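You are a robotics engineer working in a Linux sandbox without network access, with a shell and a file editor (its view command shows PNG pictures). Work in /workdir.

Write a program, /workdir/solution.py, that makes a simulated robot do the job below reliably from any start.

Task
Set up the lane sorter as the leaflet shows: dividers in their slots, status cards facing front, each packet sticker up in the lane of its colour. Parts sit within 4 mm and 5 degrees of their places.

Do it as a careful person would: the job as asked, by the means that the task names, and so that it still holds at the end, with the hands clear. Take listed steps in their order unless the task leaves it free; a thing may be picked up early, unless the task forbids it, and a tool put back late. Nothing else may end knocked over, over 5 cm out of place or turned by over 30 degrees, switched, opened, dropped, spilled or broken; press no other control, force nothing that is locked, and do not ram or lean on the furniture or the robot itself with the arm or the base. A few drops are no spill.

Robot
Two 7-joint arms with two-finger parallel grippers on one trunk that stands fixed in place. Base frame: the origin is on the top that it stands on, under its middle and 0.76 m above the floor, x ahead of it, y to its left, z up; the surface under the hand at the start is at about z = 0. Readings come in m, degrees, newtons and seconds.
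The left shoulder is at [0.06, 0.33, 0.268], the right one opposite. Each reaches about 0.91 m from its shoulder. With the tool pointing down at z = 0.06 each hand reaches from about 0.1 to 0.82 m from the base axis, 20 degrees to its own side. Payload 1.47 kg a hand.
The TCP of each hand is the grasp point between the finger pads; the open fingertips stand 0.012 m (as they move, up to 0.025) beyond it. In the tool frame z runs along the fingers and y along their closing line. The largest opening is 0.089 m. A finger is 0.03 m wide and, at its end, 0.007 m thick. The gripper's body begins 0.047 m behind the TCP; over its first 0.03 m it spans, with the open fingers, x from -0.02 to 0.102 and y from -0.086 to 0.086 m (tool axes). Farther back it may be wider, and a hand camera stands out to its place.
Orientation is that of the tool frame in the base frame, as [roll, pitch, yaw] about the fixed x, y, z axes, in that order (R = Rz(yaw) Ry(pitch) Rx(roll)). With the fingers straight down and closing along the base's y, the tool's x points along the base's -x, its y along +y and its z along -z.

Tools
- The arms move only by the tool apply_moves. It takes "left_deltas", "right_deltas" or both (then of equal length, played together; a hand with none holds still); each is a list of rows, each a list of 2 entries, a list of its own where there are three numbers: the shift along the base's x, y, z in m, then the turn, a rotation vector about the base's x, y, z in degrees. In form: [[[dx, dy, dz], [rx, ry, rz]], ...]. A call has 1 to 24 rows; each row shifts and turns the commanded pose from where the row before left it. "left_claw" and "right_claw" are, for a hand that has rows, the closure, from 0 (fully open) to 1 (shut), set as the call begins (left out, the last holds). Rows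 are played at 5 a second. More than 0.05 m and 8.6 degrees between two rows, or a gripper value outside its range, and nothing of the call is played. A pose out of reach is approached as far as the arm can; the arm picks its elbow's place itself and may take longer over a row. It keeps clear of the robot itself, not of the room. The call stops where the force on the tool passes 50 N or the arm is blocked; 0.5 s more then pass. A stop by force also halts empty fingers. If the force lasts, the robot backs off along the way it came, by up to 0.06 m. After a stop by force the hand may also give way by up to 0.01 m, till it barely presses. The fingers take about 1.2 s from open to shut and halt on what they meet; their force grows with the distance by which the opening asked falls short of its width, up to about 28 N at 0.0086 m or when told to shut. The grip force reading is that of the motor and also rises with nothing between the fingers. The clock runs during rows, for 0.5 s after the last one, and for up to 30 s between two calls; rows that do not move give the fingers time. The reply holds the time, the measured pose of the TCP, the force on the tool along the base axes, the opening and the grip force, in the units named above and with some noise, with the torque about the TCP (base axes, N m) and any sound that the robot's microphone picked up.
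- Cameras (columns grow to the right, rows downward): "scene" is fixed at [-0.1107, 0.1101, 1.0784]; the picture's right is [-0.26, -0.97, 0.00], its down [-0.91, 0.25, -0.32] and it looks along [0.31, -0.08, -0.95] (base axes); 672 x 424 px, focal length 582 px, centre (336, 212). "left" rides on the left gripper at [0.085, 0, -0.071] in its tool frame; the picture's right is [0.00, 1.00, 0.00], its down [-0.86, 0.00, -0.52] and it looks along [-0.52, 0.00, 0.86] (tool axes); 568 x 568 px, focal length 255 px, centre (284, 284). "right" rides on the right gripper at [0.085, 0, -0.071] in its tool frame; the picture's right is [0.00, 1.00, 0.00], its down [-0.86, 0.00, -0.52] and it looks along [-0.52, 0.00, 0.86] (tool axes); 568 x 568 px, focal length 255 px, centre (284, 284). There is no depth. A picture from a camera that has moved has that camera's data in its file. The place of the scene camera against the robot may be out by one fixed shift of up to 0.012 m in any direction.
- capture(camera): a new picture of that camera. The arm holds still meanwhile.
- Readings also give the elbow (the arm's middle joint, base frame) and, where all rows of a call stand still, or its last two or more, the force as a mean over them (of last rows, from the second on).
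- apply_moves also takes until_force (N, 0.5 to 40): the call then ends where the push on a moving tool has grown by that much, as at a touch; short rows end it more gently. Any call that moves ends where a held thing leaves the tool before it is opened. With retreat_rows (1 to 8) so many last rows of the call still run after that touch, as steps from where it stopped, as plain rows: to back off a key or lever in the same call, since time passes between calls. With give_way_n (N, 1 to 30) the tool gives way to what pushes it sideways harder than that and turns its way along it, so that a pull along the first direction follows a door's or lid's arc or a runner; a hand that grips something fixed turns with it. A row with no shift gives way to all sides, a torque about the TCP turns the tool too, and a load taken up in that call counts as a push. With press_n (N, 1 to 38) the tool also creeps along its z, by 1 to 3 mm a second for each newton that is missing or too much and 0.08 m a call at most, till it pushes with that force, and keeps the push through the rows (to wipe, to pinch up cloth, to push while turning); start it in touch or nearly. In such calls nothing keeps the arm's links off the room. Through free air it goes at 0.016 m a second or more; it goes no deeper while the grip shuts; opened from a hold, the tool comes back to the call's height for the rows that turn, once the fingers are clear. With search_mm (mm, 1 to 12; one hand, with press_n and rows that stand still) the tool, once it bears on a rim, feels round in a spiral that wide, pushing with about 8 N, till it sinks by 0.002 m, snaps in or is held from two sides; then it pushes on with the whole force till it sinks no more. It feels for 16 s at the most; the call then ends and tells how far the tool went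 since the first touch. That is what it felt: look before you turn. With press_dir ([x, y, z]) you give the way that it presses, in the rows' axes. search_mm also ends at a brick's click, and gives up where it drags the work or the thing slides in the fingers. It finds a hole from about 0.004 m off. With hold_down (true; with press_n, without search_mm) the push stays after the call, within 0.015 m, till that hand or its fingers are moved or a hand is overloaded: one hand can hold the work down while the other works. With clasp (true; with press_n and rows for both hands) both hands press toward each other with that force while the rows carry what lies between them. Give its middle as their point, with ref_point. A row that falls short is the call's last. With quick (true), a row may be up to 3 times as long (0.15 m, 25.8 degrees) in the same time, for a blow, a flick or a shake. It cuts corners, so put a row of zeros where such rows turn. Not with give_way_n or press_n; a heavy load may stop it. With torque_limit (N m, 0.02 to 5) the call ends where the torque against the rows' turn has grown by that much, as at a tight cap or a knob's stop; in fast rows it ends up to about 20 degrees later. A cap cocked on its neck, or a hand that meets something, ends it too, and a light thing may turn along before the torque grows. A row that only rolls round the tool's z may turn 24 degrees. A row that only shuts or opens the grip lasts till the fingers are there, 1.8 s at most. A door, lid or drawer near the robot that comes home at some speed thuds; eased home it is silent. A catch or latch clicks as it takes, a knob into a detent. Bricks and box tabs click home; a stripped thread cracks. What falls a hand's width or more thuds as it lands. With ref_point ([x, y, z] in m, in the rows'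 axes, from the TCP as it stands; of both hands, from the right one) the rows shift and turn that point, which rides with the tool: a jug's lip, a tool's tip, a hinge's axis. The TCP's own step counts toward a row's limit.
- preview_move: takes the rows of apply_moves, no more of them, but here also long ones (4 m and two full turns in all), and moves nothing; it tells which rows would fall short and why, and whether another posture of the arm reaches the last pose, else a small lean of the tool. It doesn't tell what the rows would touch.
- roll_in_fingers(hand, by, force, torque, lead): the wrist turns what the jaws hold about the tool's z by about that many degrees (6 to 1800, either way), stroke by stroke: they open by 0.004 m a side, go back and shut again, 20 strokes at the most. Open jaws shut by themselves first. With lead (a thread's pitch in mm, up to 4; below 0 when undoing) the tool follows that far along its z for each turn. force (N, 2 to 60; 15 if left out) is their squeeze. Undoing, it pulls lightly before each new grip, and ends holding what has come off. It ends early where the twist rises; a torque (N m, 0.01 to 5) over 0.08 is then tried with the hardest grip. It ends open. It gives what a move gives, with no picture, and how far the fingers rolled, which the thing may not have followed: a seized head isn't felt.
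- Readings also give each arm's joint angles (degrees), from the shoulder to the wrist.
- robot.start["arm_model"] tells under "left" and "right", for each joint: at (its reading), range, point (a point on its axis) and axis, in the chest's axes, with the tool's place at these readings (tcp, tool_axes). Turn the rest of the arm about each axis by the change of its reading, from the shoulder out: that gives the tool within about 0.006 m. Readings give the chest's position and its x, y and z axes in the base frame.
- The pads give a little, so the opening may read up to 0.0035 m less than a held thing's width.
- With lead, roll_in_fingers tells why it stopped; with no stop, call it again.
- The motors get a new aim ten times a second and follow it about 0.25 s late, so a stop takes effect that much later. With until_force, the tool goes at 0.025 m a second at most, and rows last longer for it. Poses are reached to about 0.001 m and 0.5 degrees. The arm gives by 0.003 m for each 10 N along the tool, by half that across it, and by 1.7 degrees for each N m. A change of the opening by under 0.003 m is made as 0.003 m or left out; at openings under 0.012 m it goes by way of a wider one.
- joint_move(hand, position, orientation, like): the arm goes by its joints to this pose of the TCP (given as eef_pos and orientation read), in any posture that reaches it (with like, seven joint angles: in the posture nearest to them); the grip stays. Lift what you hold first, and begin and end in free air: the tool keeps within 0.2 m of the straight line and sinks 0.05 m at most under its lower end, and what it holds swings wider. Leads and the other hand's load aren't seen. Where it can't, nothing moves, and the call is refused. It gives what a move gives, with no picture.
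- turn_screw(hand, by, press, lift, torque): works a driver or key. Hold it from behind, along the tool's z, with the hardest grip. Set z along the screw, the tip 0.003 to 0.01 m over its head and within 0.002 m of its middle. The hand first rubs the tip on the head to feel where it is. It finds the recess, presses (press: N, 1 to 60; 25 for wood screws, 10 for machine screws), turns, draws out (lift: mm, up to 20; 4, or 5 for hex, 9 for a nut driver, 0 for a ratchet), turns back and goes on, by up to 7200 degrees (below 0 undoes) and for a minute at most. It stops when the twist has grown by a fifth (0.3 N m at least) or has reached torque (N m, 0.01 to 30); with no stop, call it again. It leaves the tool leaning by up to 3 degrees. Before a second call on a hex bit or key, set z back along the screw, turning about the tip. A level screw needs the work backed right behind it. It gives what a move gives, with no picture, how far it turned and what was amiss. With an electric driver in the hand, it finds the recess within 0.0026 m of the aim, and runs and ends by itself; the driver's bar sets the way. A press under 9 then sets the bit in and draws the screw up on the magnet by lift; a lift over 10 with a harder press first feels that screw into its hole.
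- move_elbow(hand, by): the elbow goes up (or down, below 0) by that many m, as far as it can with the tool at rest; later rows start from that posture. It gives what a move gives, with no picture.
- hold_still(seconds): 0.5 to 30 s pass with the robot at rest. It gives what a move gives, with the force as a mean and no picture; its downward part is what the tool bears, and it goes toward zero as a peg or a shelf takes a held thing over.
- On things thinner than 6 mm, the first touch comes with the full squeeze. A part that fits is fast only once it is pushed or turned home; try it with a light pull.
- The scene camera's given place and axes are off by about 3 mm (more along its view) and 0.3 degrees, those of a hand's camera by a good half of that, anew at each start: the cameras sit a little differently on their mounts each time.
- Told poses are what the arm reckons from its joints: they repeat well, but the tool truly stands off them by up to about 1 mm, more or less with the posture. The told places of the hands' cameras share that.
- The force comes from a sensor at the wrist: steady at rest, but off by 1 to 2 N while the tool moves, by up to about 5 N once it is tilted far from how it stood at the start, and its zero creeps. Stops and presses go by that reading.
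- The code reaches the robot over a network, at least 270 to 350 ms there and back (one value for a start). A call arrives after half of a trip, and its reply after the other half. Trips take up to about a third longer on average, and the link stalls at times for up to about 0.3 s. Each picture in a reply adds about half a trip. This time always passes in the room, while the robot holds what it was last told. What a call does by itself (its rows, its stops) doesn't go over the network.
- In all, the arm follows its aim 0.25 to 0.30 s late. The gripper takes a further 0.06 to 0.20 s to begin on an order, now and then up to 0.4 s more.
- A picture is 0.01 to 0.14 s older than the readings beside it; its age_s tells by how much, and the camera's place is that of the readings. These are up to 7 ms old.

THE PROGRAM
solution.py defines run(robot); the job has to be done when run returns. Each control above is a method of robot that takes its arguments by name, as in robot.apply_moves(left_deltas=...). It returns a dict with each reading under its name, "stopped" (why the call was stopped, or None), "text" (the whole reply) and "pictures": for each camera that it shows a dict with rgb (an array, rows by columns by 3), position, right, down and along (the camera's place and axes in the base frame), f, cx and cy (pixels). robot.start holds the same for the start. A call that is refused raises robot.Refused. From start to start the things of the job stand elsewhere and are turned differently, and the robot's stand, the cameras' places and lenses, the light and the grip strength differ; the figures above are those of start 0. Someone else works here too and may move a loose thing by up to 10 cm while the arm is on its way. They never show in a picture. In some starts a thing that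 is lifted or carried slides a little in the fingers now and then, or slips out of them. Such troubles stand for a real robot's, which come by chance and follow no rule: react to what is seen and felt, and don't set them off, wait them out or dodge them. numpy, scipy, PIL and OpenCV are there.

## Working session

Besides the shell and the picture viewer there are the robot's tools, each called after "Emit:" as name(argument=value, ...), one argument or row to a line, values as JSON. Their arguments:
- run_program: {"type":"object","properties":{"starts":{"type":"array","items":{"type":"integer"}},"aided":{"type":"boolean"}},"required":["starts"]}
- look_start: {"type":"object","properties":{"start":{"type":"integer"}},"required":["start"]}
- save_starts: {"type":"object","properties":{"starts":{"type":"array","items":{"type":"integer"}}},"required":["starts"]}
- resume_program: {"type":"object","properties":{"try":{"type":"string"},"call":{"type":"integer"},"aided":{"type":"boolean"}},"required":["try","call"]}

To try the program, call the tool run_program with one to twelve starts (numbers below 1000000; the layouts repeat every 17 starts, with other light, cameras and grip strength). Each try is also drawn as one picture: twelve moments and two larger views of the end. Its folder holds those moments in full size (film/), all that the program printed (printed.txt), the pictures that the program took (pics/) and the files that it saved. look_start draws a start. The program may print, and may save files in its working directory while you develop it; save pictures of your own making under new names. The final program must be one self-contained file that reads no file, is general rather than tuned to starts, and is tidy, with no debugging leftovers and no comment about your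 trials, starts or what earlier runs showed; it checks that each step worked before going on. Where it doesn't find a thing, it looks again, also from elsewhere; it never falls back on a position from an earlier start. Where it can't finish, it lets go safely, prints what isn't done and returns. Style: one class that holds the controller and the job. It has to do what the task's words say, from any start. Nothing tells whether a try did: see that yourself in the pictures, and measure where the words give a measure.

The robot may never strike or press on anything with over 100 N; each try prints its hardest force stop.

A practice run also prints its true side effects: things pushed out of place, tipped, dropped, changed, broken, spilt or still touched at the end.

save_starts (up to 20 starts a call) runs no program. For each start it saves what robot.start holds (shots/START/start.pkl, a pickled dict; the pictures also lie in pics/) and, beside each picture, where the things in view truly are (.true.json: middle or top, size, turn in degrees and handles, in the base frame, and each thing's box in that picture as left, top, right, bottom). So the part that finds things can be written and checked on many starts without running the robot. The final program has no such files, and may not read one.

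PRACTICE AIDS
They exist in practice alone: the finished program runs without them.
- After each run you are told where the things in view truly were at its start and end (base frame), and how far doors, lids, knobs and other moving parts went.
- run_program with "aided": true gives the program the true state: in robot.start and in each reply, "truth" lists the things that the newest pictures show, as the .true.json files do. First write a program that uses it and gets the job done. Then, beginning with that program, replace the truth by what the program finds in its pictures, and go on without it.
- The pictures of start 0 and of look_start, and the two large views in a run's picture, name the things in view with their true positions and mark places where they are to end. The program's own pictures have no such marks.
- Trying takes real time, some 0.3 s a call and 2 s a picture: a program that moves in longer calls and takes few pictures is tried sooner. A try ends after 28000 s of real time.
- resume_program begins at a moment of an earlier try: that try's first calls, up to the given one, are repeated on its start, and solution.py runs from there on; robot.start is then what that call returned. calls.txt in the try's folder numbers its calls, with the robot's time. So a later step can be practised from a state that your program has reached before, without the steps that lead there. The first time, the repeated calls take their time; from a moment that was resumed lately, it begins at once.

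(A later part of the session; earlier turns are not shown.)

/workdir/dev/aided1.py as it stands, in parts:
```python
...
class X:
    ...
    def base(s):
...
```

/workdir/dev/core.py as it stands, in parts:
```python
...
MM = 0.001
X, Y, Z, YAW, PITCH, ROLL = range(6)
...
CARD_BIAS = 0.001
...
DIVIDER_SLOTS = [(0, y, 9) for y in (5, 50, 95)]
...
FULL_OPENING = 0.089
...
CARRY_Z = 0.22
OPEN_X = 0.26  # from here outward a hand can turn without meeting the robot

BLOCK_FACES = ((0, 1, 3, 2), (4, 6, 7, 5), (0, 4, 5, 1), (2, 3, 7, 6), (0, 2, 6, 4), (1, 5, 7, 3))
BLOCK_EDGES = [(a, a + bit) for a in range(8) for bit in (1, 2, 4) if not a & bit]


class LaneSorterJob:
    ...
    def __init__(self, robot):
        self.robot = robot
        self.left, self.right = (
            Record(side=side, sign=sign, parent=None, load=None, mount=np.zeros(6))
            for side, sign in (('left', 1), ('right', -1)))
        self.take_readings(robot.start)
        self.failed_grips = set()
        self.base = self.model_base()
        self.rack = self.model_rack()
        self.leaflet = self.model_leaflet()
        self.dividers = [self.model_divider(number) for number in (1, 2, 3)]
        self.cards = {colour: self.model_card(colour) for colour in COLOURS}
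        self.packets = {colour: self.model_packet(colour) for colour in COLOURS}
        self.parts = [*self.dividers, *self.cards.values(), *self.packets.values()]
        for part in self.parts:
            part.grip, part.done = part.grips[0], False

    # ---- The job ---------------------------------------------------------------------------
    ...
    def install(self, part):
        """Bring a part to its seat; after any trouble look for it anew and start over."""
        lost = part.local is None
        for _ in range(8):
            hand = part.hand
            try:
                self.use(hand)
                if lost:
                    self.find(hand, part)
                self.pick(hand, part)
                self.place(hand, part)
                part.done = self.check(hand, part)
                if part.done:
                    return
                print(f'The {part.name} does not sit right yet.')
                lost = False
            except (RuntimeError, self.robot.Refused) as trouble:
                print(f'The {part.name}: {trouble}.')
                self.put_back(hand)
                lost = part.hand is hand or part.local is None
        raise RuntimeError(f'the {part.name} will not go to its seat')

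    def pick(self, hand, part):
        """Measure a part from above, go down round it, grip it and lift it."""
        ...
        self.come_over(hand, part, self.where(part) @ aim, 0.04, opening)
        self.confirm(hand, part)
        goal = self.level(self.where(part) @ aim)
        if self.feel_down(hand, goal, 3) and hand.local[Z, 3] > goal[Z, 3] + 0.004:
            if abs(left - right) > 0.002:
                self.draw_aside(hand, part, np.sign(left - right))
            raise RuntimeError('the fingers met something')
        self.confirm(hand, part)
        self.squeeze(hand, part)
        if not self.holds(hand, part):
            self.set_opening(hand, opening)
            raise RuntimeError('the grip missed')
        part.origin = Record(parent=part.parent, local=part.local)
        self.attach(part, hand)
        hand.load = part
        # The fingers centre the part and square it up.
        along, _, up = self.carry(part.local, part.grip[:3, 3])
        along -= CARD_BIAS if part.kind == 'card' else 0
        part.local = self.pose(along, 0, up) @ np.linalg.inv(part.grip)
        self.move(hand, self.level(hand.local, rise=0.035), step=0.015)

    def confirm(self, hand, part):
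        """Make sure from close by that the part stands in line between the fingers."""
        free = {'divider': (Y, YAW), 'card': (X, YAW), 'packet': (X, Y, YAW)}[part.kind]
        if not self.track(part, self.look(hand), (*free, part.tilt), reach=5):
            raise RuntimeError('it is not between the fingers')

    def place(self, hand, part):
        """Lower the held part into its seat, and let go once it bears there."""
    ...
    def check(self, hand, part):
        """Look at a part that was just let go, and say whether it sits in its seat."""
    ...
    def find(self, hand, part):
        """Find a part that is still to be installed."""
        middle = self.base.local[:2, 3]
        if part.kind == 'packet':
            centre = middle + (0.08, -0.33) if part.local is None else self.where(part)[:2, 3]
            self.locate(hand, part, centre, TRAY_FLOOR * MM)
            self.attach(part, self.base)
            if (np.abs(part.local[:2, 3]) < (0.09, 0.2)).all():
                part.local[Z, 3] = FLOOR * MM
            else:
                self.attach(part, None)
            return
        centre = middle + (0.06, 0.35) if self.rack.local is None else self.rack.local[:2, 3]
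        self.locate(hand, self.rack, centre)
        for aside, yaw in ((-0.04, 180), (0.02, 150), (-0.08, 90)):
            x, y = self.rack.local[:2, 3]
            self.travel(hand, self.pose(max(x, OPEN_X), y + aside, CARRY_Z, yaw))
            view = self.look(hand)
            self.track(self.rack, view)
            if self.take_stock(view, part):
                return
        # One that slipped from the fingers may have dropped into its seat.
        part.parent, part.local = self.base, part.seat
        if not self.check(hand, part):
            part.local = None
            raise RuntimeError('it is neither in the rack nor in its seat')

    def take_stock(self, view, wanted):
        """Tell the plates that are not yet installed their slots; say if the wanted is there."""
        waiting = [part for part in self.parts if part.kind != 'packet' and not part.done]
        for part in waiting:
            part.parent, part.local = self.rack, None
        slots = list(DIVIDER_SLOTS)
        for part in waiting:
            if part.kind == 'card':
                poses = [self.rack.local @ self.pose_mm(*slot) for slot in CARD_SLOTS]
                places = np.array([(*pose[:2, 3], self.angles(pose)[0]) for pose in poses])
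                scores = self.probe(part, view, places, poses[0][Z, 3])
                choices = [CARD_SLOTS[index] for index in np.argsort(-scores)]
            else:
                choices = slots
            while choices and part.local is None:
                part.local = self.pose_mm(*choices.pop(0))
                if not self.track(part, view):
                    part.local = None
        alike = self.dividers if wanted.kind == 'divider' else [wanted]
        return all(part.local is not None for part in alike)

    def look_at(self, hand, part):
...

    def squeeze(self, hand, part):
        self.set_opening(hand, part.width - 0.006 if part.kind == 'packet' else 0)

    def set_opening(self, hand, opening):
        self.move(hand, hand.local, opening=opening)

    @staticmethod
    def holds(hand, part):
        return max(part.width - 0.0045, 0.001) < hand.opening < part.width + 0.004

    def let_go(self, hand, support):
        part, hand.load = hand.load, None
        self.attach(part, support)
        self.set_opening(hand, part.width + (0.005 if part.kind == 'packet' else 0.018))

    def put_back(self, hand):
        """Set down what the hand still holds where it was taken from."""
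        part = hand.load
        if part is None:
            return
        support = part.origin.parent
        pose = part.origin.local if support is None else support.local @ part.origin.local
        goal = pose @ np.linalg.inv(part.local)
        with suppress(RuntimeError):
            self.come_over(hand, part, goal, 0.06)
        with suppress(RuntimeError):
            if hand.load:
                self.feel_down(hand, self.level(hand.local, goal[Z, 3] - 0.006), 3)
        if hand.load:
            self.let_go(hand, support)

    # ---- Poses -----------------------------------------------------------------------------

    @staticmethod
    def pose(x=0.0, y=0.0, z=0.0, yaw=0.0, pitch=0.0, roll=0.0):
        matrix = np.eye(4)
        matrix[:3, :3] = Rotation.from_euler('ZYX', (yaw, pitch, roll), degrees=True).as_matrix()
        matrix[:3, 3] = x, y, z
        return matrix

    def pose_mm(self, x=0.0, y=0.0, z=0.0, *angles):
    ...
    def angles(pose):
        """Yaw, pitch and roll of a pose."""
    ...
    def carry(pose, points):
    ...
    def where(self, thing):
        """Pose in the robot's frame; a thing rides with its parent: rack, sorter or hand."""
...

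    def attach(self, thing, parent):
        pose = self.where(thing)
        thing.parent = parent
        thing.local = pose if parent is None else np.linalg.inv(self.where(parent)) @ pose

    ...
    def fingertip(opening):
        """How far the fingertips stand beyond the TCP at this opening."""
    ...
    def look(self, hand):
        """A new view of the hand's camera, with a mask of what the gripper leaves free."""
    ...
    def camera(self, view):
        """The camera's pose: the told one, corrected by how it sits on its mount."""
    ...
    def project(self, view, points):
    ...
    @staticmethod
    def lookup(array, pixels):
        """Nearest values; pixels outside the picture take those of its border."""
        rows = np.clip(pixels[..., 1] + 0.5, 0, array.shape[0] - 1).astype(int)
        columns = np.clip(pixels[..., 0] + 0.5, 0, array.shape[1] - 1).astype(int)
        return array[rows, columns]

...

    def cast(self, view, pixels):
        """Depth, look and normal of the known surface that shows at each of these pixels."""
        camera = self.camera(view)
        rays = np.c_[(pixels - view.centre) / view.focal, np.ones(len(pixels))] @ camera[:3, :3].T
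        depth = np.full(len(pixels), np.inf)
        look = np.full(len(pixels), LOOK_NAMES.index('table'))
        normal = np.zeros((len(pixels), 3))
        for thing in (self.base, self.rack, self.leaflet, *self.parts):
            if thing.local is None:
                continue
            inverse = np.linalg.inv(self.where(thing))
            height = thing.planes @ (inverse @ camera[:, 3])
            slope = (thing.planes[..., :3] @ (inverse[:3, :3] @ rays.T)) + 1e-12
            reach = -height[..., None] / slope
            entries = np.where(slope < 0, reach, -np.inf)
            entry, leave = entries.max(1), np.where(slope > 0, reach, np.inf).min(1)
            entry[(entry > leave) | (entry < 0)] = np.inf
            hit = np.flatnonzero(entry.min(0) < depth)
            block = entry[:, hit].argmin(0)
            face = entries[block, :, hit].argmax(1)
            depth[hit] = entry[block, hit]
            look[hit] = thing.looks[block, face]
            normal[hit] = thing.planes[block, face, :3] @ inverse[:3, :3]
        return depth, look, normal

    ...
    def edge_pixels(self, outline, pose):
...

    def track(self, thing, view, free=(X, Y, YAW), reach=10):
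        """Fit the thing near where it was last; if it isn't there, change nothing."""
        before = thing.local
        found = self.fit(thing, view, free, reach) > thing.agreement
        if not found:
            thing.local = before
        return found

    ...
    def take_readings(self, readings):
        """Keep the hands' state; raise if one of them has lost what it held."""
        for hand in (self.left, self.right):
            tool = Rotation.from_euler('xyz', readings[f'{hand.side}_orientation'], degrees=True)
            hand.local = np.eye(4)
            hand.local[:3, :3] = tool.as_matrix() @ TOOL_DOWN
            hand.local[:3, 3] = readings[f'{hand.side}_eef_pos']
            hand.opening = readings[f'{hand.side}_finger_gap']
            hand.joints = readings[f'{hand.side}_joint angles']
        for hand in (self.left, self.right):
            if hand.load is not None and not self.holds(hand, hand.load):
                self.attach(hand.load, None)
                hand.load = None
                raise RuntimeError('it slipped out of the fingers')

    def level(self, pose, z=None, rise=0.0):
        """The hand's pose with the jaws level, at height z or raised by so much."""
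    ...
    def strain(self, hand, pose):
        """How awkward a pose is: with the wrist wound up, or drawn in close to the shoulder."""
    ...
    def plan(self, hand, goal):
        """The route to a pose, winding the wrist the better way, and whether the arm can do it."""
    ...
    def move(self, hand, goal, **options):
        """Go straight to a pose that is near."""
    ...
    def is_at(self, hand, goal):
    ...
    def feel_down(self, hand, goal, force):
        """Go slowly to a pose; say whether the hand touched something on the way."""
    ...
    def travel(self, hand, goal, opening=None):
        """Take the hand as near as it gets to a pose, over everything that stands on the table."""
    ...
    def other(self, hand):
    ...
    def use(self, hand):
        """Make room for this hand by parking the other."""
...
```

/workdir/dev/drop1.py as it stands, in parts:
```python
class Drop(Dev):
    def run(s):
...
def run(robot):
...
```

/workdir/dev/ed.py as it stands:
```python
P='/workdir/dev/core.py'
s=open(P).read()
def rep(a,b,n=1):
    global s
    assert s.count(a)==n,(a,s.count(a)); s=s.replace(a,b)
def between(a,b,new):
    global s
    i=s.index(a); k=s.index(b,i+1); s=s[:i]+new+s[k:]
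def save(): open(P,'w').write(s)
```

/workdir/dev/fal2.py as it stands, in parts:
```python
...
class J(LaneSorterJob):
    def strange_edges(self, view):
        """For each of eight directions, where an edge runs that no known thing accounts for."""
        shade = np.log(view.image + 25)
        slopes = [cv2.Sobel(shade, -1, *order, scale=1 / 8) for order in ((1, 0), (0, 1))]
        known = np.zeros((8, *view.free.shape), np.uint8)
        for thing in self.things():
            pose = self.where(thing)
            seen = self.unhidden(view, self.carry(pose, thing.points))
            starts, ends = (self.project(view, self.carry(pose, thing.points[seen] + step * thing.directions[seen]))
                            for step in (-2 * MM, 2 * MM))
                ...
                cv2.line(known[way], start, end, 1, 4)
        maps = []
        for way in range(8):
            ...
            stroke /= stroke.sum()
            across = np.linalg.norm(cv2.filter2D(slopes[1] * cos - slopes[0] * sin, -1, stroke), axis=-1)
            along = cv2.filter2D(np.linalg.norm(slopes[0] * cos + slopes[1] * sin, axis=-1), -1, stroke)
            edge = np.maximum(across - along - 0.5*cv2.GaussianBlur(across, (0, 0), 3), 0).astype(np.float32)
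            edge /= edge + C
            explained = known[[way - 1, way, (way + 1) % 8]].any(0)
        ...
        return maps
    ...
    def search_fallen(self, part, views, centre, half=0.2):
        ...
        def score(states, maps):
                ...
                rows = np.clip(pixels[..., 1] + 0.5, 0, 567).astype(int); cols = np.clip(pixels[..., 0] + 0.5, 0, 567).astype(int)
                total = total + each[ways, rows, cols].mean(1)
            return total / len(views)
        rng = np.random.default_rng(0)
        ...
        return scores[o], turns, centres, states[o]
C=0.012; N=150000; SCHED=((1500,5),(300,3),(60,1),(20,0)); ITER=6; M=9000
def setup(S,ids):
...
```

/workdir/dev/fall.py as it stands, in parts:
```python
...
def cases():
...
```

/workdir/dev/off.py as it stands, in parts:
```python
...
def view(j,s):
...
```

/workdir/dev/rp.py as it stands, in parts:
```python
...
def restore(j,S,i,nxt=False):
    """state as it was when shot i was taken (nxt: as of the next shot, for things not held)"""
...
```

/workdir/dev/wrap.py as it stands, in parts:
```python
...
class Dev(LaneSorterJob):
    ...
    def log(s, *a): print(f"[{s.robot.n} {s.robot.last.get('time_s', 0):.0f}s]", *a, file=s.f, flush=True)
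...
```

View /workdir/view/a.png

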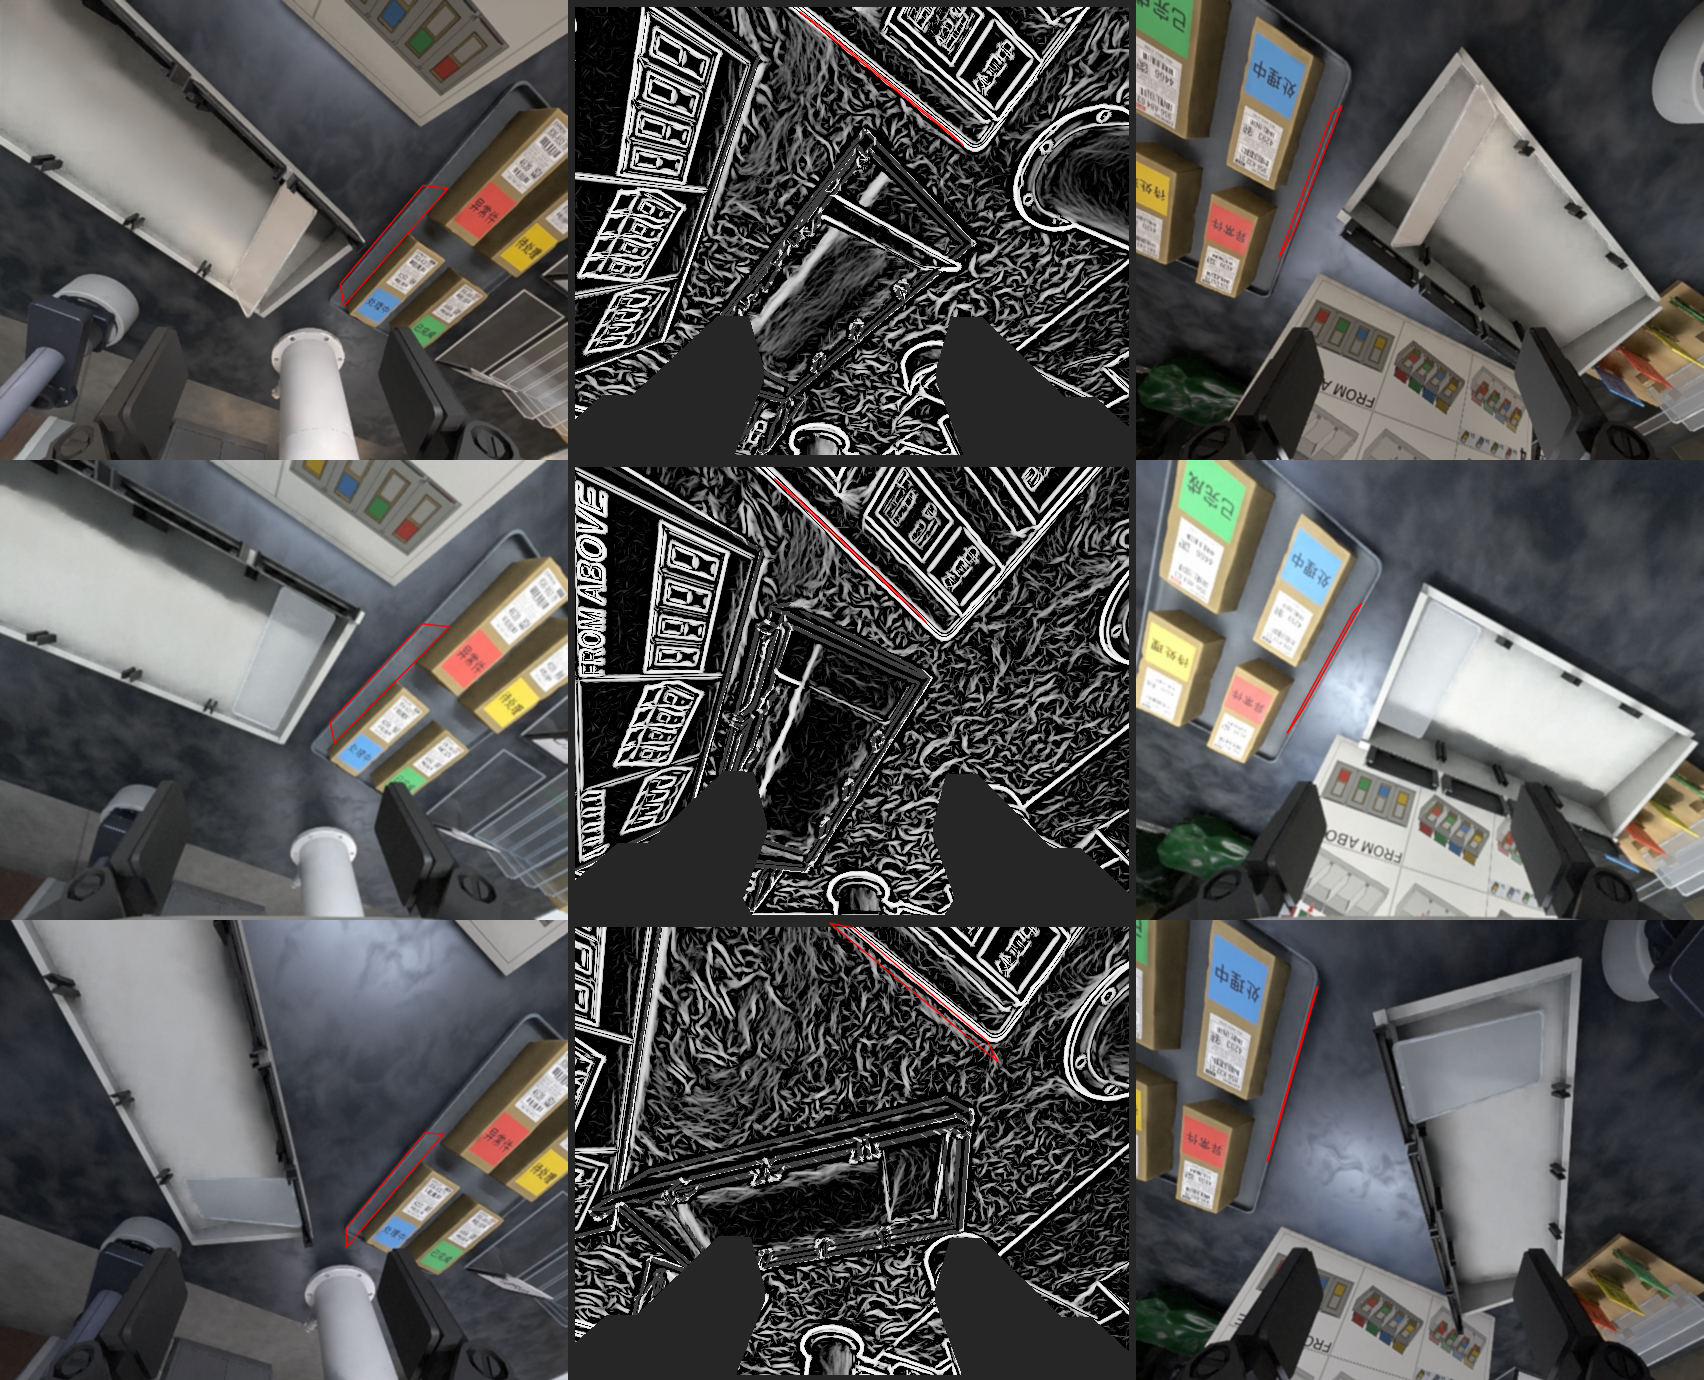

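```bash
cd /workdir/dev; python - <<'E'
s=open('fal2.py').read()
s=s.replace("shade = np.log(view.image + 25)","shade = view.image / np.percentile(view.image, 90)")
s=s.replace("""                total = total + each[ways, rows, cols].mean(1)
""","""                rays = centres - self.camera(view)[:3, 3]
                facing = np.abs((rays * turns[..., Z]).sum(1)) / np.linalg.norm(rays, axis=1)
                vals = each[ways, rows, cols]
                sides = np.add.reduceat(vals, (0, 8, 16, 20), axis=1) / (8, 8, 4, 4)
                total = total + sides * np.minimum(0.4 + 2.5 * facing, 1)[:, None]
""").replace("return total / len(views)","return np.exp(np.log(total / len(views) + 0.1) @ (0.3, 0.3, 0.2, 0.2)) - 0.1")
s=s.replace("C=0.012;","C=0.008;")
open('fal2.py','w').write(s)
E
python fal2.py
```

```text
0 13 0.83 [-1.  -1.8  2.9] new [-5.  6.  1.] tilt 89/90 false [] 3.6s
0 19 0.78 [ 0.4 -1.9  5. ] new [156. -12.  -1.] tilt 89/90 false [] 4.1s
0 25 0.71 [ 2.1 -1.2  2.5] old [156. -13.   3.] tilt 87/90 false [] 4.0s
1 13 0.61 [-1.5  0.4  2.1] new [  1.  -1. -54.] tilt 36/34 false [0.53] 3.8s
1 19 0.79 [ 1.3 -0.9  3. ] new [83. -1.  5.] tilt 85/90 false [] 3.8s
1 25 0.75 [0.8 0.1 3.1] new [163.   8. -11.] tilt 79/76 false [] 3.7s
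2 13 0.68 [-1.2  0.3  1.5] new [41.  7.  5.] tilt 85/84 false [] 3.6s
2 19 0.69 [-0.1  1.   2.2] old [41.  8.  6.] tilt 84/84 false [] 3.5s
2 25 0.62 [ 2.  -1.   3.7] new [ 35. -14.  10.] tilt 80/87 false [] 3.8s
3 13 0.60 [   8.3 -155.2   20.5] new [175.   8. -25.] tilt 66/90 false [0.6] 4.2s
3 19 0.42 [165.1 140.   43.2] old [ 85.  -7. -60.] tilt 31/90 false [0.42] 3.8s
3 25 0.75 [-0.7 -2.3  2.8] old [195.  -2.  15.] tilt 75/72 false [] 3.7s
5 13 0.56 [ -24.3 -204.2  -12.6] new [-3.  6. 20.] tilt 70/36 false [0.56] 3.6s
5 19 0.77 [ 0.6 -0.4  3.1] new [168.  -7.   9.] tilt 81/77 false [] 3.9s
5 25 0.72 [0.4 0.6 3.9] new [37. 11.  6.] tilt 84/80 false [] 3.8s
7 13 0.73 [ 0.5 -0.3  3.3] new [102.  11.  -4.] tilt 87/83 false [0.54] 3.6s
7 19 0.60 [-0.8 -0.3  2.1] new [175.  19.  -8.] tilt 82/87 false [0.51] 3.5s
7 25 0.71 [2.1 2.2 1.1] new [179.  -1.  48.] tilt 42/42 false [] 3.6s
8 13 0.57 [ 0.5 -1.6  1. ] new [133.  25.   2.] tilt 89/89 false [] 4.1s
8 19 0.67 [ 0.1 -0.7  2.4] new [95. -1.  2.] tilt 88/90 false [] 3.8s
8 25 0.76 [0.3 0.1 3.2] new [112.  -2. -14.] tilt 76/72 false [] 3.5s
9 13 0.72 [0.4 1.4 2.3] new [ 37. -12.   1.] tilt 89/90 false [] 3.8s
9 19 0.67 [1.7 0.5 3.6] old [ 37. -11.   3.] tilt 87/90 false [] 3.7s
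9 25 0.69 [ 129.  -312.4   -1.5] old [ 0. -2.  3.] tilt 87/59 false [0.69] 3.6s
```

```bash
cd /workdir/dev; python - <<'E'
s=open('fal2.py').read()
s=s.replace("""        shade = view.image / np.percentile(view.image, 90)
        slopes = [cv2.Sobel(shade, -1, *order, scale=1 / 8) for order in ((1, 0), (0, 1))]
""","""        shade = view.image[..., 2] / np.percentile(view.image, 90)
        xx, xy, yy = [cv2.Sobel(shade.astype(np.float32), -1, *order, scale=1 / 4) for order in ((2, 0), (1, 1), (0, 2))]
""")
a=s.index("            across = np.linalg.norm"); b=s.index("            edge /= edge")
s=s[:a]+"""            ridge = -cv2.filter2D((xx * sin ** 2 - 2 * xy * sin * cos + yy * cos ** 2).astype(np.float32), -1, stroke)
            along = cv2.filter2D(np.abs(xx * cos ** 2 + 2 * xy * sin * cos + yy * sin ** 2).astype(np.float32), -1, stroke)
            edge = np.maximum(ridge - along, 0)
"""+s[b:]
s=s.replace("C=0.008;","import os; C=float(os.environ.get('C',0.008));")
open('fal2.py','w').write(s)
E
C=0.006 python fal2.py > /tmp/a & C=0.015 python fal2.py > /tmp/b; wait; paste <(cut -c1-100 /tmp/a | sed 's/ [0-9.]*s$//') <(sed 's/\(new\|old\).*false/ /; s/ [0-9.]*s$//' /tmp/b)
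```

```text
0 13 0.78 [-2.  -1.4 -1.9] new [175.  -5.   2.] tilt 88/90 false []	0 13 0.65 [-1.8 -1.4 -1.7]   []
0 19 0.78 [-0.7 -1.  -0.6] new [156. -12.  -0.] tilt 90/90 false []	0 19 0.66 [-0.7 -0.9 -0.5]   []
0 25 0.67 [ 1.  -2.5 -0.8] old [156. -14.  -1.] tilt 89/90 false []	0 25 0.57 [ 1.2 -2.4 -0.4]   []
1 13 0.58 [-0.9  0.7  0.6] new [  1.  -3. -56.] tilt 34/34 false [0.43]	1 13 0.50 [-0.5  0.8  0.6]   [0.36]
1 19 0.73 [-0.1 -0.2 -1.1] new [83. -0. -2.] tilt 88/90 false []	1 19 0.65 [-0.2 -0.2 -1.1]   []
1 25 0.70 [-0.2  0.3  0.1] new [163.   9. -15.] tilt 75/76 false []	1 25 0.64 [-0.3  0.3  0.2]   []
2 13 0.70 [-0.1  0.6 -1.4] new [42.  9.  5.] tilt 85/84 false []	2 13 0.59 [-0.2  0.4 -1.2]   [0.4]
2 19 0.69 [ 0.7 -1.  -1.1] old [42.  7.  6.] tilt 84/84 false []	2 19 0.58 [ 0.7 -1.  -1. ]   []
2 25 0.64 [ 0.9 -0.8 -0.2] new [ 35. -14.   2.] tilt 88/87 false []	2 25 0.58 [ 0.9 -0.8 -0.1]   []
3 13 0.45 [ 1.4 -0.  -1.9] new [184.  -2.  -1.] tilt 89/90 false [0.43]	3 13 0.37 [ 1.3  0.2 -1. ]   [0.37]
3 19 0.37 [181.3 133.9  16.3] old [ 91. -18. -14.] tilt 77/90 false [0.37]	3 19 0.36 [178.2 130.3  20.6]   [0.36]
3 25 0.78 [ 0.1  0.2 -1.6] old [196.  -5.  19.] tilt 71/72 false []	3 25 0.70 [-0.1  0.5 -1.7]   []
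5 13 0.57 [-0.4 -0.2  1.1] new [177.   0.  54.] tilt 36/36 false [0.44]	5 13 0.48 [ 0.6 -0.5  0.9]   [0.38]
5 19 0.74 [ 0.4  0.3 -0.5] new [168.  -6.  15.] tilt 75/77 false []	5 19 0.65 [ 0.3  0.2 -0.1]   []
5 25 0.70 [ 0.2 -0.5 -0.1] new [37.  9. 11.] tilt 79/80 false []	5 25 0.61 [ 0.3 -0.2  0.7]   []
7 13 0.73 [-0.1 -0.5  0.6] new [102.  13.  -9.] tilt 81/83 false [0.47]	7 13 0.67 [-0.1 -0.5  1. ]   [0.41]
7 19 0.60 [-1.2  0.6 -0.6] new [175.  21.  -2.] tilt 88/87 false [0.44]	7 19 0.51 [ 1.   0.4 -0. ]   [0.39]
7 25 0.65 [1.1 0.7 0.5] new [ -1.  -1. -48.] tilt 42/42 false [0.38]	7 25 0.58 [1.  0.4 1.4]   [0.31]
8 13 0.44 [-0.2  0.8  1. ] new [133.  26.  -2.] tilt 89/89 false [0.37]	8 13 0.38 [-0.4  0.7  0. ]   [0.32]
8 19 0.68 [ 0.6 -0.1  0.4] new [94. -0. -1.] tilt 89/90 false []	8 19 0.60 [0.2 0.2 0.3]   []
8 25 0.76 [-0.7  0.9 -1.1] new [112.  -1. -19.] tilt 71/72 false []	8 25 0.71 [-0.8  0.9 -1.4]   []
9 13 0.62 [1.3 0.7 0. ] new [ 38. -12.   2.] tilt 88/90 false []	9 13 0.53 [1.2 0.7 0.1]   []
9 19 0.61 [1.  1.3 0.2] old [ 36. -13.  -3.] tilt 87/90 false []	9 19 0.53 [1.1 1.4 0. ]   []
9 25 0.55 [204.9 -45.1  15.7] old [ 92.   9. -63.] tilt 29/59 false [0.55]	9 25 0.52 [205.2 -54.4  16.8]   [0.52]
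```

```bash
cd /workdir/dev; python - <<'E'
import ed; from ed import *
rep("""OPEN_X = 0.26  # from here outward a hand can turn without meeting the robot
""","""OPEN_X = 0.26  # from here outward a hand can turn without meeting the robot
# A fallen divider: how far the fingertips reach past its face, and where it changes hands.
PINCH_DEPTH = 0.008
HANDOVER_PLACE = (0.34, 0.0, 0.27)
HANDS_APART = 0.05
""")
rep("""            Record(side=side, sign=sign, parent=None, load=None, mount=np.zeros(6))""",
"""            Record(side=side, sign=sign, parent=None, load=None, span=0, mount=np.zeros(6))""")
rep("""            part.grip, part.done = part.grips[0], False
""","""            part.grip, part.done, part.last_place = part.grips[0], False, None
""")
rep("""                if lost:
                    self.find(hand, part)
                self.pick(hand, part)
                self.place(hand, part)
""","""                if not lost or self.find(hand, part):
                    self.pick(hand, part)
                else:
                    self.find_fallen(hand, part)
                    hand = self.take_up(hand, part)
                self.place(hand, part)
""")
rep("""                self.put_back(hand)
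                lost = part.hand is hand or part.local is None
""","""                for each in (self.left, self.right):
                    self.put_back(each)
                lost = True
""")
between("""        self.squeeze(hand, part)
        if not self.holds(hand, part):
            self.set_opening(hand, opening)""","""    def confirm(""","""        self.grasp(hand, part, part.width)
        part.origin = Record(parent=part.parent, local=part.local)
        self.take_on(hand, part)
        self.move(hand, self.level(hand.local, rise=0.035), step=0.015)

""")
rep("""        \"\"\"Find a part that is still to be installed.\"\"\"
        middle = self.base.local[:2, 3]
        if part.kind == 'packet':
            centre = middle + (0.08, -0.33) if part.local is None else self.where(part)[:2, 3]
""","""        \"\"\"Look for a part that is still to be installed; say whether it stands ready to pick.\"\"\"
        middle = self.base.local[:2, 3]
        if part.local is not None:
            part.last_place = self.where(part)[:2, 3]
        if part.kind == 'packet':
            centre = middle + (0.08, -0.33) if part.local is None else part.last_place
""")
rep("""                self.attach(part, None)
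            return
""","""                self.attach(part, None)
            return True
""")
rep("""            if self.take_stock(view, part):
                return
        # One that slipped from the fingers may have dropped into its seat.
        part.parent, part.local = self.base, part.seat
        if not self.check(hand, part):
            part.local = None
            raise RuntimeError('it is neither in the rack nor in its seat')

    def take_stock(self, view, wanted):
        \"\"\"Tell the plates that are not yet installed their slots; say if the wanted is there.\"\"\"
""","""            self.take_stock(view)
            if part.local is not None:
                return True
        # One that slipped from the fingers may have dropped into its seat.
        part.parent, part.local = self.base, part.seat
        if not self.check(hand, part):
            part.local = None
        return part.local is not None

    def take_stock(self, view):
        \"\"\"Tell the waiting plates their slots; if a divider is missing, the first gets none.\"\"\"
""")
rep("""        slots = list(DIVIDER_SLOTS)
        for part in waiting:
""","""        slots = DIVIDER_SLOTS[::-1]
        for part in reversed(waiting):
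""")
rep("""        alike = self.dividers if wanted.kind == 'divider' else [wanted]
        return all(part.local is not None for part in alike)
""","")
rep("""        self.squeeze(hand, part)
        if self.holds(hand, part):
            self.move(hand, hand.local @ self.pose(y=side * 0.01), step=0.005, until_force=5)
        self.set_opening(hand, part.width + 0.008)
""","""        self.grasp(hand, part, part.width)
        self.move(hand, hand.local @ self.pose(y=side * 0.01), step=0.005, until_force=5)
        self.set_opening(hand, part.width + 0.008)
""")
between("    def squeeze(self","    def put_back(",'''    def set_opening(self, hand, opening):
        self.move(hand, hand.local, opening=opening)

    def grasp(self, hand, part, span):
        """Close the fingers on a part that is so wide between them; on a packet, gently."""
        before, hand.span = hand.opening, span
        self.set_opening(hand, span - 0.006 if part.kind == 'packet' else max(span - 0.012, 0))
        if not self.holds(hand):
            self.set_opening(hand, before)
            raise RuntimeError('the grip missed')

    @staticmethod
    def holds(hand):
        return max(hand.span - 0.0045, 0.001) < hand.opening < hand.span + 0.004

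    def take_on(self, hand, part):
        """Note that the hand holds the part at its grip, centred and squared by the fingers."""
        self.attach(part, hand)
        hand.load = part
        along, _, up = self.carry(part.local, part.grip[:3, 3])
        along -= CARD_BIAS if part.kind == 'card' else 0
        part.local = self.pose(along, 0, up) @ np.linalg.inv(part.grip)

    def let_go(self, hand, support):
        part, hand.load = hand.load, None
        self.attach(part, support)
        self.set_opening(hand, hand.span + (0.005 if part.kind == 'packet' else 0.018))

''')
rep("if hand.load is not None and not self.holds(hand, hand.load):","if hand.load is not None and not self.holds(hand):")
rep("""        for thing in (self.base, self.rack, self.leaflet, *self.parts):
            if thing.local is None:
                continue
""","""        for thing in self.known_things():
""")
rep("""    def attach(self, thing, parent):""","""    def known_things(self):
        things = (self.base, self.rack, self.leaflet, *self.parts)
        return [thing for thing in things if thing.local is not None]

    def attach(self, thing, parent):""")
rep("""    # ---- Poses ---""",'''    # ---- A divider that has fallen ---------------------------------------------------------

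    def find_fallen(self, hand, part):
        """Look from three sides round where a divider was lost, then round what was found."""
        if part.kind == 'divider' and part.last_place is not None:
            centre = part.last_place
            for _ in range(3):
                views = []
                for yaw in (210, 120, 30):
                    self.travel(hand, self.pose(np.clip(centre[X], OPEN_X, 0.42), centre[Y], 0.25,
                                                hand.sign * yaw), FULL_OPENING)
                    views.append(self.look(hand))
                    self.track(self.base, views[-1], reach=5)
                pose, score = self.search_fallen(part, views, centre)
                if score < 0.4:
                    centre = (centre + part.origin.place) / 2
                elif np.linalg.norm(pose[:2, 3] - centre) > 0.06:
                    centre = pose[:2, 3]
                else:
                    part.parent, part.local = None, pose
                    return
        raise RuntimeError('it is not to be found')

    def take_up(self, hand, part):
        """Lift a fallen divider; return the hand that in the end holds it by its upper edge."""
        grip, span, opening = self.choose_way_up(hand, part)
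        goal = part.local @ grip
        above = goal @ self.pose(z=0.15)
        self.travel(hand, above, opening)
        if not self.is_at(hand, above):
            raise RuntimeError('the hand did not get where it should')
        # The fingertips come forward as they close.
        advance = self.fingertip(span) - self.fingertip(opening)
        if self.feel_down(hand, goal @ self.pose(z=advance), 3):
            self.move(hand, hand.local @ self.pose(z=advance))
        self.grasp(hand, part, span)
        part.grip = grip
        self.take_on(hand, part)
        self.move(hand, self.pose(z=0.03) @ hand.local @ self.pose(z=0.03), step=0.01)
        if span > part.width:
            hand = self.hand_over(hand, part)
        # Either end may go to the front.
        ways = [part.local, part.local @ self.pose(yaw=180)]
        part.local = min(ways, key=lambda way: self.strain(
            hand, self.base.local @ part.seat @ np.linalg.inv(way)))
        return hand

    def choose_way_up(self, hand, part):
        """A grip that has room round it: by the faces if the divider leans, else by its edges."""
        options = []
        for along, yaw in product((0, 15, -15, 30, -30, 45, -45), (0, 180)):
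            options.append((self.pose_mm(along, 0, 66, yaw), part.width, 0.012, abs(along)))
        rise = self.fingertip(part.height) + part.width / 2 - PINCH_DEPTH
        for along, yaw, roll in product((50, 35, 20, 5), (0, 180), (90, -90)):
            grip = (self.pose(0, 0, part.height / 2, yaw, 0, roll)
                    @ self.pose(-along * MM, 0, rise))
            options += [(grip, part.height, PINCH_DEPTH - part.width, 100 - along)]
        obstacles = self.obstacles(part)
        choices = []
        for (grip, span, spare, oddness), margin in product(options, (0.007, 0.005, 0.003)):
            goal, opening = part.local @ grip, span + 2 * margin
            advance = self.fingertip(span) - self.fingertip(opening)
            room = min(self.headroom(goal @ self.pose(z=advance), opening, obstacles), 0.003)
            lean = np.degrees(np.arccos(np.clip(goal[Z, Z], -1, 1)))
            if lean < 55 and room > -spare - 0.002:
                cost = oddness + 2 * lean - 8000 * room - 10000 * margin + self.strain(hand, goal)
                choices.append((cost, goal, (grip, span, opening)))
        for _, goal, choice in sorted(choices, key=lambda choice: choice[0]):
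            if self.plan(hand, goal)[1]:
                return choice
        raise RuntimeError('there is no room to take it up')

    def obstacles(self, part):
        """Points on the other things' edges, and on the ground round a part."""
        steps = np.arange(-0.2, 0.2, 0.004)
        ground = np.array(list(product(*(part.local[:2, 3, None] + steps), [0.0])))
        for thing in (self.rack, self.base):
            *half, top = thing.corners[:8].max(0)
            spots = self.carry(np.linalg.inv(thing.local), ground)[:, :2]
            ground[(np.abs(spots) < half).all(1), Z] = top
        return np.concatenate([ground, *(self.carry(self.where(thing), thing.points)
                                         for thing in self.known_things() if thing is not part)])

    def headroom(self, pose, opening, obstacles):
        """How far a hand at this pose could go on along its fingers without meeting anything."""
        x, y, z = self.carry(np.linalg.inv(pose), obstacles).T
        outward = (np.abs(y) - opening / 2) / MM
        fingers = np.interp(outward, (-2, -1, 8, 17, 26, 42, 43), (60, 0, 0, 36, 36, 61, 999)) * MM
        underside = np.where(np.abs(x) < 0.017, fingers - self.fingertip(opening), 1)
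        body = (-0.102 < x) & (x < 0.021) & (np.abs(y) < 0.06)
        return (np.where(body, np.minimum(underside, 0.047), underside) - z).min()

    def hand_over(self, giver, part):
        """Hold out a divider by its edges, for the other hand to take it by its faces."""
        taker = self.other(giver)
        self.travel(giver, self.pose(*HANDOVER_PLACE, roll=-45 * giver.sign) @ self.pose(yaw=180))
        # The hands meet back to back and at a right angle.
        along, _, depth = self.carry(part.local, np.array([0, 0, part.height / 2]))
        part.local = (self.pose(along, 0, depth, 180, 0, 90 * giver.sign)
                      @ self.pose(z=-part.height / 2))
        part.grip = self.pose(min(along - HANDS_APART, 0)) @ part.grips[0]
        goal = self.where(part) @ part.grip
        self.travel(taker, goal @ self.pose(z=0.12), 0.03)
        if self.feel_down(taker, goal, 3):
            self.move(taker, goal @ self.pose(z=0.12))
            raise RuntimeError('the other hand met something')
        self.grasp(taker, part, part.width)
        self.let_go(giver, None)
        self.take_on(taker, part)
        self.move(giver, giver.local @ self.pose(z=0.1))
        self.use(taker)
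        return taker

    # ---- Poses ---''')
rep("""    def cast(self, view, pixels):""",'''    def strange_lines(self, view):
        """For eight directions, how clearly a light line runs that is no edge of a known thing."""
        shade = view.image[..., 2] / float(np.percentile(view.image, 90))
        xx, xy, yy = (cv2.Sobel(shade, -1, 2 - order, order, scale=0.25) for order in range(3))
        known = np.zeros((8, *shade.shape), np.uint8)
        for thing in self.known_things():
            outline = self.outline(view, thing)
            columns, rows = self.edge_pixels(outline, self.where(thing)).round().astype(int).T
            known[self.direction(outline.normals) - 4, rows, columns] = 1
        lines = []
        for way in range(8):
            cos, sin = float(np.cos(way * np.pi / 8)), float(np.sin(way * np.pi / 8))
            reach = np.array([round(4 * cos), round(4 * sin)])
            stroke = cv2.line(np.zeros((9, 9), np.float32), 4 - reach, 4 + reach, 1)
            across = xx * sin ** 2 - 2 * xy * sin * cos + yy * cos ** 2
            ridge = cv2.filter2D(-across - np.abs(xx + yy - across), -1, stroke / stroke.sum())
            line = np.maximum(ridge, 0) / (np.abs(ridge) + 0.006)
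            explained = cv2.dilate(known[[way - 1, way, way - 7]].max(0), np.ones((5, 5)))
            lines.append(np.where(view.free, np.minimum(line, 1 - 0.75 * explained), 0.15))
        return np.array(lines, np.float32)

    @staticmethod
    def direction(steps):
        """In which of eight directions these steps in a picture run."""
        return np.round(np.arctan2(steps[..., 1], steps[..., 0]) * 8 / np.pi).astype(int) % 8

    def cast(self, view, pixels):''')
rep("""    def track(self, thing, view""",'''    def search_fallen(self, part, views, centre):
        """The pose, lying or leaning in any way, in which a divider's rim best suits the views.

        A guess is x and y of the middle, the height of the lowest corner, yaw, pitch and roll.
        Many random guesses are sifted and improved on ever sharper maps of lines.
        """
        half = np.array([0.078, 0, 0.0315])
        steps = np.linspace(-0.8, 0.8, 6)
        rim = half * np.array([[(step, 0, side) for step in steps] for side in (-1, 1)]
                              + [[(side, 0, step) for step in steps] for side in (-1, 1)])

        def unpack(guesses):
            turns = Rotation.from_euler('ZYX', guesses[:, 3:], degrees=True).as_matrix()
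            return turns, guesses[:, :3] + np.outer(np.abs(turns[:, Z]) @ half, (0, 0, 1))

        def rate(guesses, maps):
            turns, middles = unpack(guesses)
            points = middles[:, None] + rim.reshape(-1, 3) @ turns.transpose(0, 2, 1)
            sides = 0
            for view, lines in zip(views, maps):
                pixels = self.project(view, points).reshape(-1, *rim.shape[:2], 2)
                ways = self.direction(pixels[:, :, -1:] - pixels[:, :, :1])
                rays = middles - self.camera(view)[:3, 3]
                facing = np.abs((rays * turns[..., Y]).sum(1)) / np.linalg.norm(rays, axis=1)
                # Seen edge on, any single line would pass for a divider.
                trust = np.minimum(0.4 + 2.5 * facing, 1)[:, None] / len(views)
                sides = sides + trust * self.lookup(lines, pixels, ways).mean(-1)
            return np.exp(np.log(sides + 0.1) @ (0.3, 0.3, 0.2, 0.2)) - 0.1

        random = np.random.default_rng(int(views[0].image.sum()))
        guesses = random.uniform((*centre - 0.18, 0, 0, -30, 0), (*centre + 0.18, 0.03, 180, 30, 180),
                                 (150000, 6))
        sharp = [self.strange_lines(view) for view in views]
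        for keep, radius in ((1500, 5), (300, 3), (60, 1), (20, 0)):
            disc = cv2.getStructuringElement(cv2.MORPH_ELLIPSE, (2 * radius + 1, 2 * radius + 1))
            maps = [np.dstack([cv2.GaussianBlur(cv2.dilate(line, disc), (0, 0), 0.7 + radius / 2)
                               for line in lines]) for lines in sharp]
            scores = np.concatenate([rate(chunk, maps) for chunk in np.array_split(guesses, 30)])
            guesses = guesses[np.argsort(-scores)[:keep]]
            for _ in range(6):
                spread = (0.5 + radius) * np.linspace(0, 1.5, 9000 // keep)[:, None, None]
                trials = random.normal(guesses, spread * (MM, MM, MM, 0.7, 1, 2))
                trials[..., Z] = np.clip(trials[..., Z], 0, 0.04)
                scores = rate(trials.reshape(-1, 6), maps).reshape(-1, keep)
                guesses = trials[scores.argmax(0), np.arange(keep)]
        best = guesses[scores.max(0).argmax()]
        pose = self.pose(*unpack(best[None])[1][0], *best[3:5], (best[ROLL] + 90) % 180 - 90)
        return pose @ self.pose(z=-part.height / 2), scores.max()

    def track(self, thing, view''')
rep("""    def lookup(array, pixels):""","""    def lookup(array, pixels, *layer):""")
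rep("return array[rows, columns]","return array[(rows, columns, *layer)]")
rep("centre = (centre + part.origin.place) / 2","centre = (centre + self.rack.local[:2, 3]) / 2")
save()
E
cat > fal4.py <<'E'
from fall import *
def setup(S,ids):
    j=job(S); vs=[restore(j,S,i)[0] for i in ids]
    for d in j.dividers:
        if d.local is not None and d.parent is not j.rack: d.local=None
    return j,vs
if __name__=='__main__':
  for r,S,ids,t,T in cases():
    j,vs=setup(S,ids); t0=time.time(); d=j.dividers[0]
    P,sc=j.search_fallen(d,vs,np.array(S[ids[0]][3]['left_eef_pos'][:2])); c=j.carry(P,np.array([0,0,.0325]))
    n=min(T,key=lambda t:np.linalg.norm(c-t['centre']))
    d.parent,d.local=None,P; j.plan=lambda h,g:(None,True)
    try:
        g,span,op=j.choose_way_up(j.left,d); w=f'span {span*1000:.0f} open {op*1000:.0f} x {g[0,3]*1000:.0f} room {1000*j.headroom(P@g@j.pose(z=j.fingertip(span)-j.fingertip(op)),op,j.obstacles(d)):.1f} {j.angles(P@g).round()}'
    except RuntimeError as e: w='NO ROOM'
    print(r,ids[0],f'{sc:.2f}',((c-n['centre'])*1000).round(1),'new' if n is t else 'old',f"tilt {abs(j.angles(P)[2]):.0f}/{min(n['tilt'],180-n['tilt'])}",w,f'{time.time()-t0:.1f}s',flush=True)
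E
python fal4.py
```

```text
0 13 0.77 [-1.4 -1.4 -1.4] new tilt 89/90 NO ROOM 2.3s
0 19 0.77 [-0.7 -0.6 -0.7] new tilt 89/90 span 65 open 79 x 50 room 13.0 [-23.  13.  -1.] 2.1s
0 25 0.69 [ 0.9 -2.3 -0.8] old tilt 89/90 span 65 open 79 x 50 room 12.2 [-24.  13.   1.] 2.1s
1 13 0.57 [-0.1  0.8  1.3] new tilt 34/34 span 3 open 17 x 0 room 8.5 [ 1. -2. 34.] 2.1s
1 19 0.72 [-0.2  0.2 -0.4] new tilt 89/90 span 65 open 79 x -35 room 1.5 [83. -0. -1.] 2.0s
1 25 0.69 [-0.   0.5  0.4] new tilt 75/76 span 65 open 79 x -50 room 10.3 [163.   9. -15.] 2.1s
2 13 0.70 [-0.1  0.6 -2.2] new tilt 83/84 span 65 open 79 x -50 room 14.7 [42.  8.  7.] 2.1s
2 19 0.69 [ 0.9 -0.4 -0.5] old tilt 83/84 span 65 open 79 x -50 room 16.2 [42.  8.  7.] 2.1s
2 25 0.64 [ 0.9 -0.4 -0.2] new tilt 87/87 span 65 open 79 x 50 room 28.3 [-145.   14.   -3.] 2.0s
3 13 0.45 [ 0.9 -0.  -1.9] new tilt 87/90 NO ROOM 2.1s
3 19 0.38 [ 168.7 -218.    26.2] new tilt 28/72 NO ROOM 2.1s
3 25 0.77 [-0.2  0.4 -1.5] old tilt 71/72 span 65 open 79 x 35 room 0.6 [-165.   -4.   19.] 2.1s
5 13 0.56 [ 0.2 -0.5  1.3] new tilt 36/36 span 3 open 17 x 0 room 30.4 [-4. -0. 36.] 2.1s
5 19 0.75 [ 0.6  0.2 -0.4] new tilt 75/77 span 65 open 79 x 35 room 1.2 [-12.   6. -15.] 2.1s
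5 25 0.68 [-0.1 -0.6  0. ] new tilt 81/80 span 65 open 79 x -50 room 19.7 [36.  9.  9.] 2.0s
7 13 0.70 [-0.1 -0.7  1.1] new tilt 82/83 span 65 open 79 x -50 room 35.5 [102.  11.  -8.] 2.1s
7 19 0.60 [ 0.8  0.4 -0.8] new tilt 85/87 span 65 open 79 x -50 room 25.5 [175.  19.  -5.] 1.9s
7 25 0.62 [1.  0.5 0.4] new tilt 41/42 NO ROOM 1.8s
8 13 0.49 [ 3.1 -2.7  3.3] new tilt 88/89 span 65 open 79 x -50 room 6.9 [132.  23.  -2.] 1.8s
8 19 0.67 [ 0.1 -0.1 -0.1] new tilt 87/90 span 65 open 79 x 35 room 0.4 [-85.  -0.   3.] 1.8s
8 25 0.74 [-0.3  0.1 -0.8] new tilt 71/72 NO ROOM 1.9s
9 13 0.64 [0.9 0.6 0. ] new tilt 90/90 span 65 open 79 x 50 room 16.1 [-142.   12.    0.] 1.9s
9 19 0.61 [1.  1.  0.4] old tilt 89/90 span 65 open 79 x 50 room 17.3 [-144.   13.    1.] 2.1s
9 25 0.60 [205.3 -53.5  15.9] old tilt 28/59 NO ROOM 2.1s
```

```bash
cd /workdir/dev; python - <<'E'
import ed; from ed import *
rep("""        if self.feel_down(hand, goal @ self.pose(z=advance), 3):
            self.move(hand, hand.local @ self.pose(z=advance))
""","""        self.feel_down(hand, goal @ self.pose(z=-advance), 3)
        self.move(hand, hand.local @ self.pose(z=advance))
""")
rep("self.headroom(goal @ self.pose(z=advance), opening","self.headroom(goal @ self.pose(z=-advance), opening")
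save()
E
sed -i 's/j.pose(z=j.fingertip(span)-j.fingertip(op))/j.pose(z=-j.fingertip(span)+j.fingertip(op))/' fal4.py; python fal4.py | cut -d' ' -f1,2,3- | sed 's/\[[^]]*\] \(new\|old\)/\1/'
```

```text
0 13 0.77 new tilt 89/90 NO ROOM 2.5s
0 19 0.77 new tilt 89/90 span 65 open 79 x 50 room 5.1 [-23.  13.  -1.] 2.4s
0 25 0.69 old tilt 89/90 span 65 open 79 x 50 room 4.3 [-24.  13.   1.] 2.5s
1 13 0.57 new tilt 34/34 span 3 open 17 x 0 room 9.5 [ 1. -2. 34.] 2.2s
1 19 0.72 new tilt 89/90 span 65 open 79 x -35 room -6.4 [83. -0. -1.] 2.4s
1 25 0.69 new tilt 75/76 span 65 open 79 x -50 room 2.4 [163.   9. -15.] 2.8s
2 13 0.70 new tilt 83/84 span 65 open 79 x -50 room 6.8 [42.  8.  7.] 2.3s
2 19 0.69 old tilt 83/84 span 65 open 79 x -50 room 8.3 [42.  8.  7.] 2.7s
2 25 0.64 new tilt 87/87 span 65 open 79 x 50 room 20.3 [-145.   14.   -3.] 2.3s
3 13 0.45 new tilt 87/90 NO ROOM 2.3s
3 19 0.38 new tilt 28/72 NO ROOM 2.4s
3 25 0.77 old tilt 71/72 span 65 open 79 x 20 room -6.2 [-165.   -4.   19.] 2.3s
5 13 0.56 new tilt 36/36 span 3 open 17 x 0 room 31.4 [-4. -0. 36.] 2.5s
5 19 0.75 new tilt 75/77 span 65 open 79 x 20 room -1.3 [-12.   6. -15.] 2.3s
5 25 0.68 new tilt 81/80 span 65 open 79 x -50 room 11.7 [36.  9.  9.] 2.3s
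7 13 0.70 new tilt 82/83 span 65 open 79 x -50 room 27.5 [102.  11.  -8.] 2.4s
7 19 0.60 new tilt 85/87 span 65 open 79 x -50 room 17.6 [175.  19.  -5.] 2.4s
7 25 0.62 new tilt 41/42 NO ROOM 2.4s
8 13 0.49 new tilt 88/89 span 65 open 75 x -50 room 7.0 [132.  23.  -2.] 3.3s
8 19 0.67 new tilt 87/90 NO ROOM 2.8s
8 25 0.74 new tilt 71/72 NO ROOM 2.4s
9 13 0.64 new tilt 90/90 span 65 open 79 x 50 room 8.1 [-142.   12.    0.] 2.4s
9 19 0.61 old tilt 89/90 span 65 open 79 x 50 room 9.4 [-144.   13.    1.] 2.3s
9 25 0.60 old tilt 28/59 NO ROOM 2.3s
```

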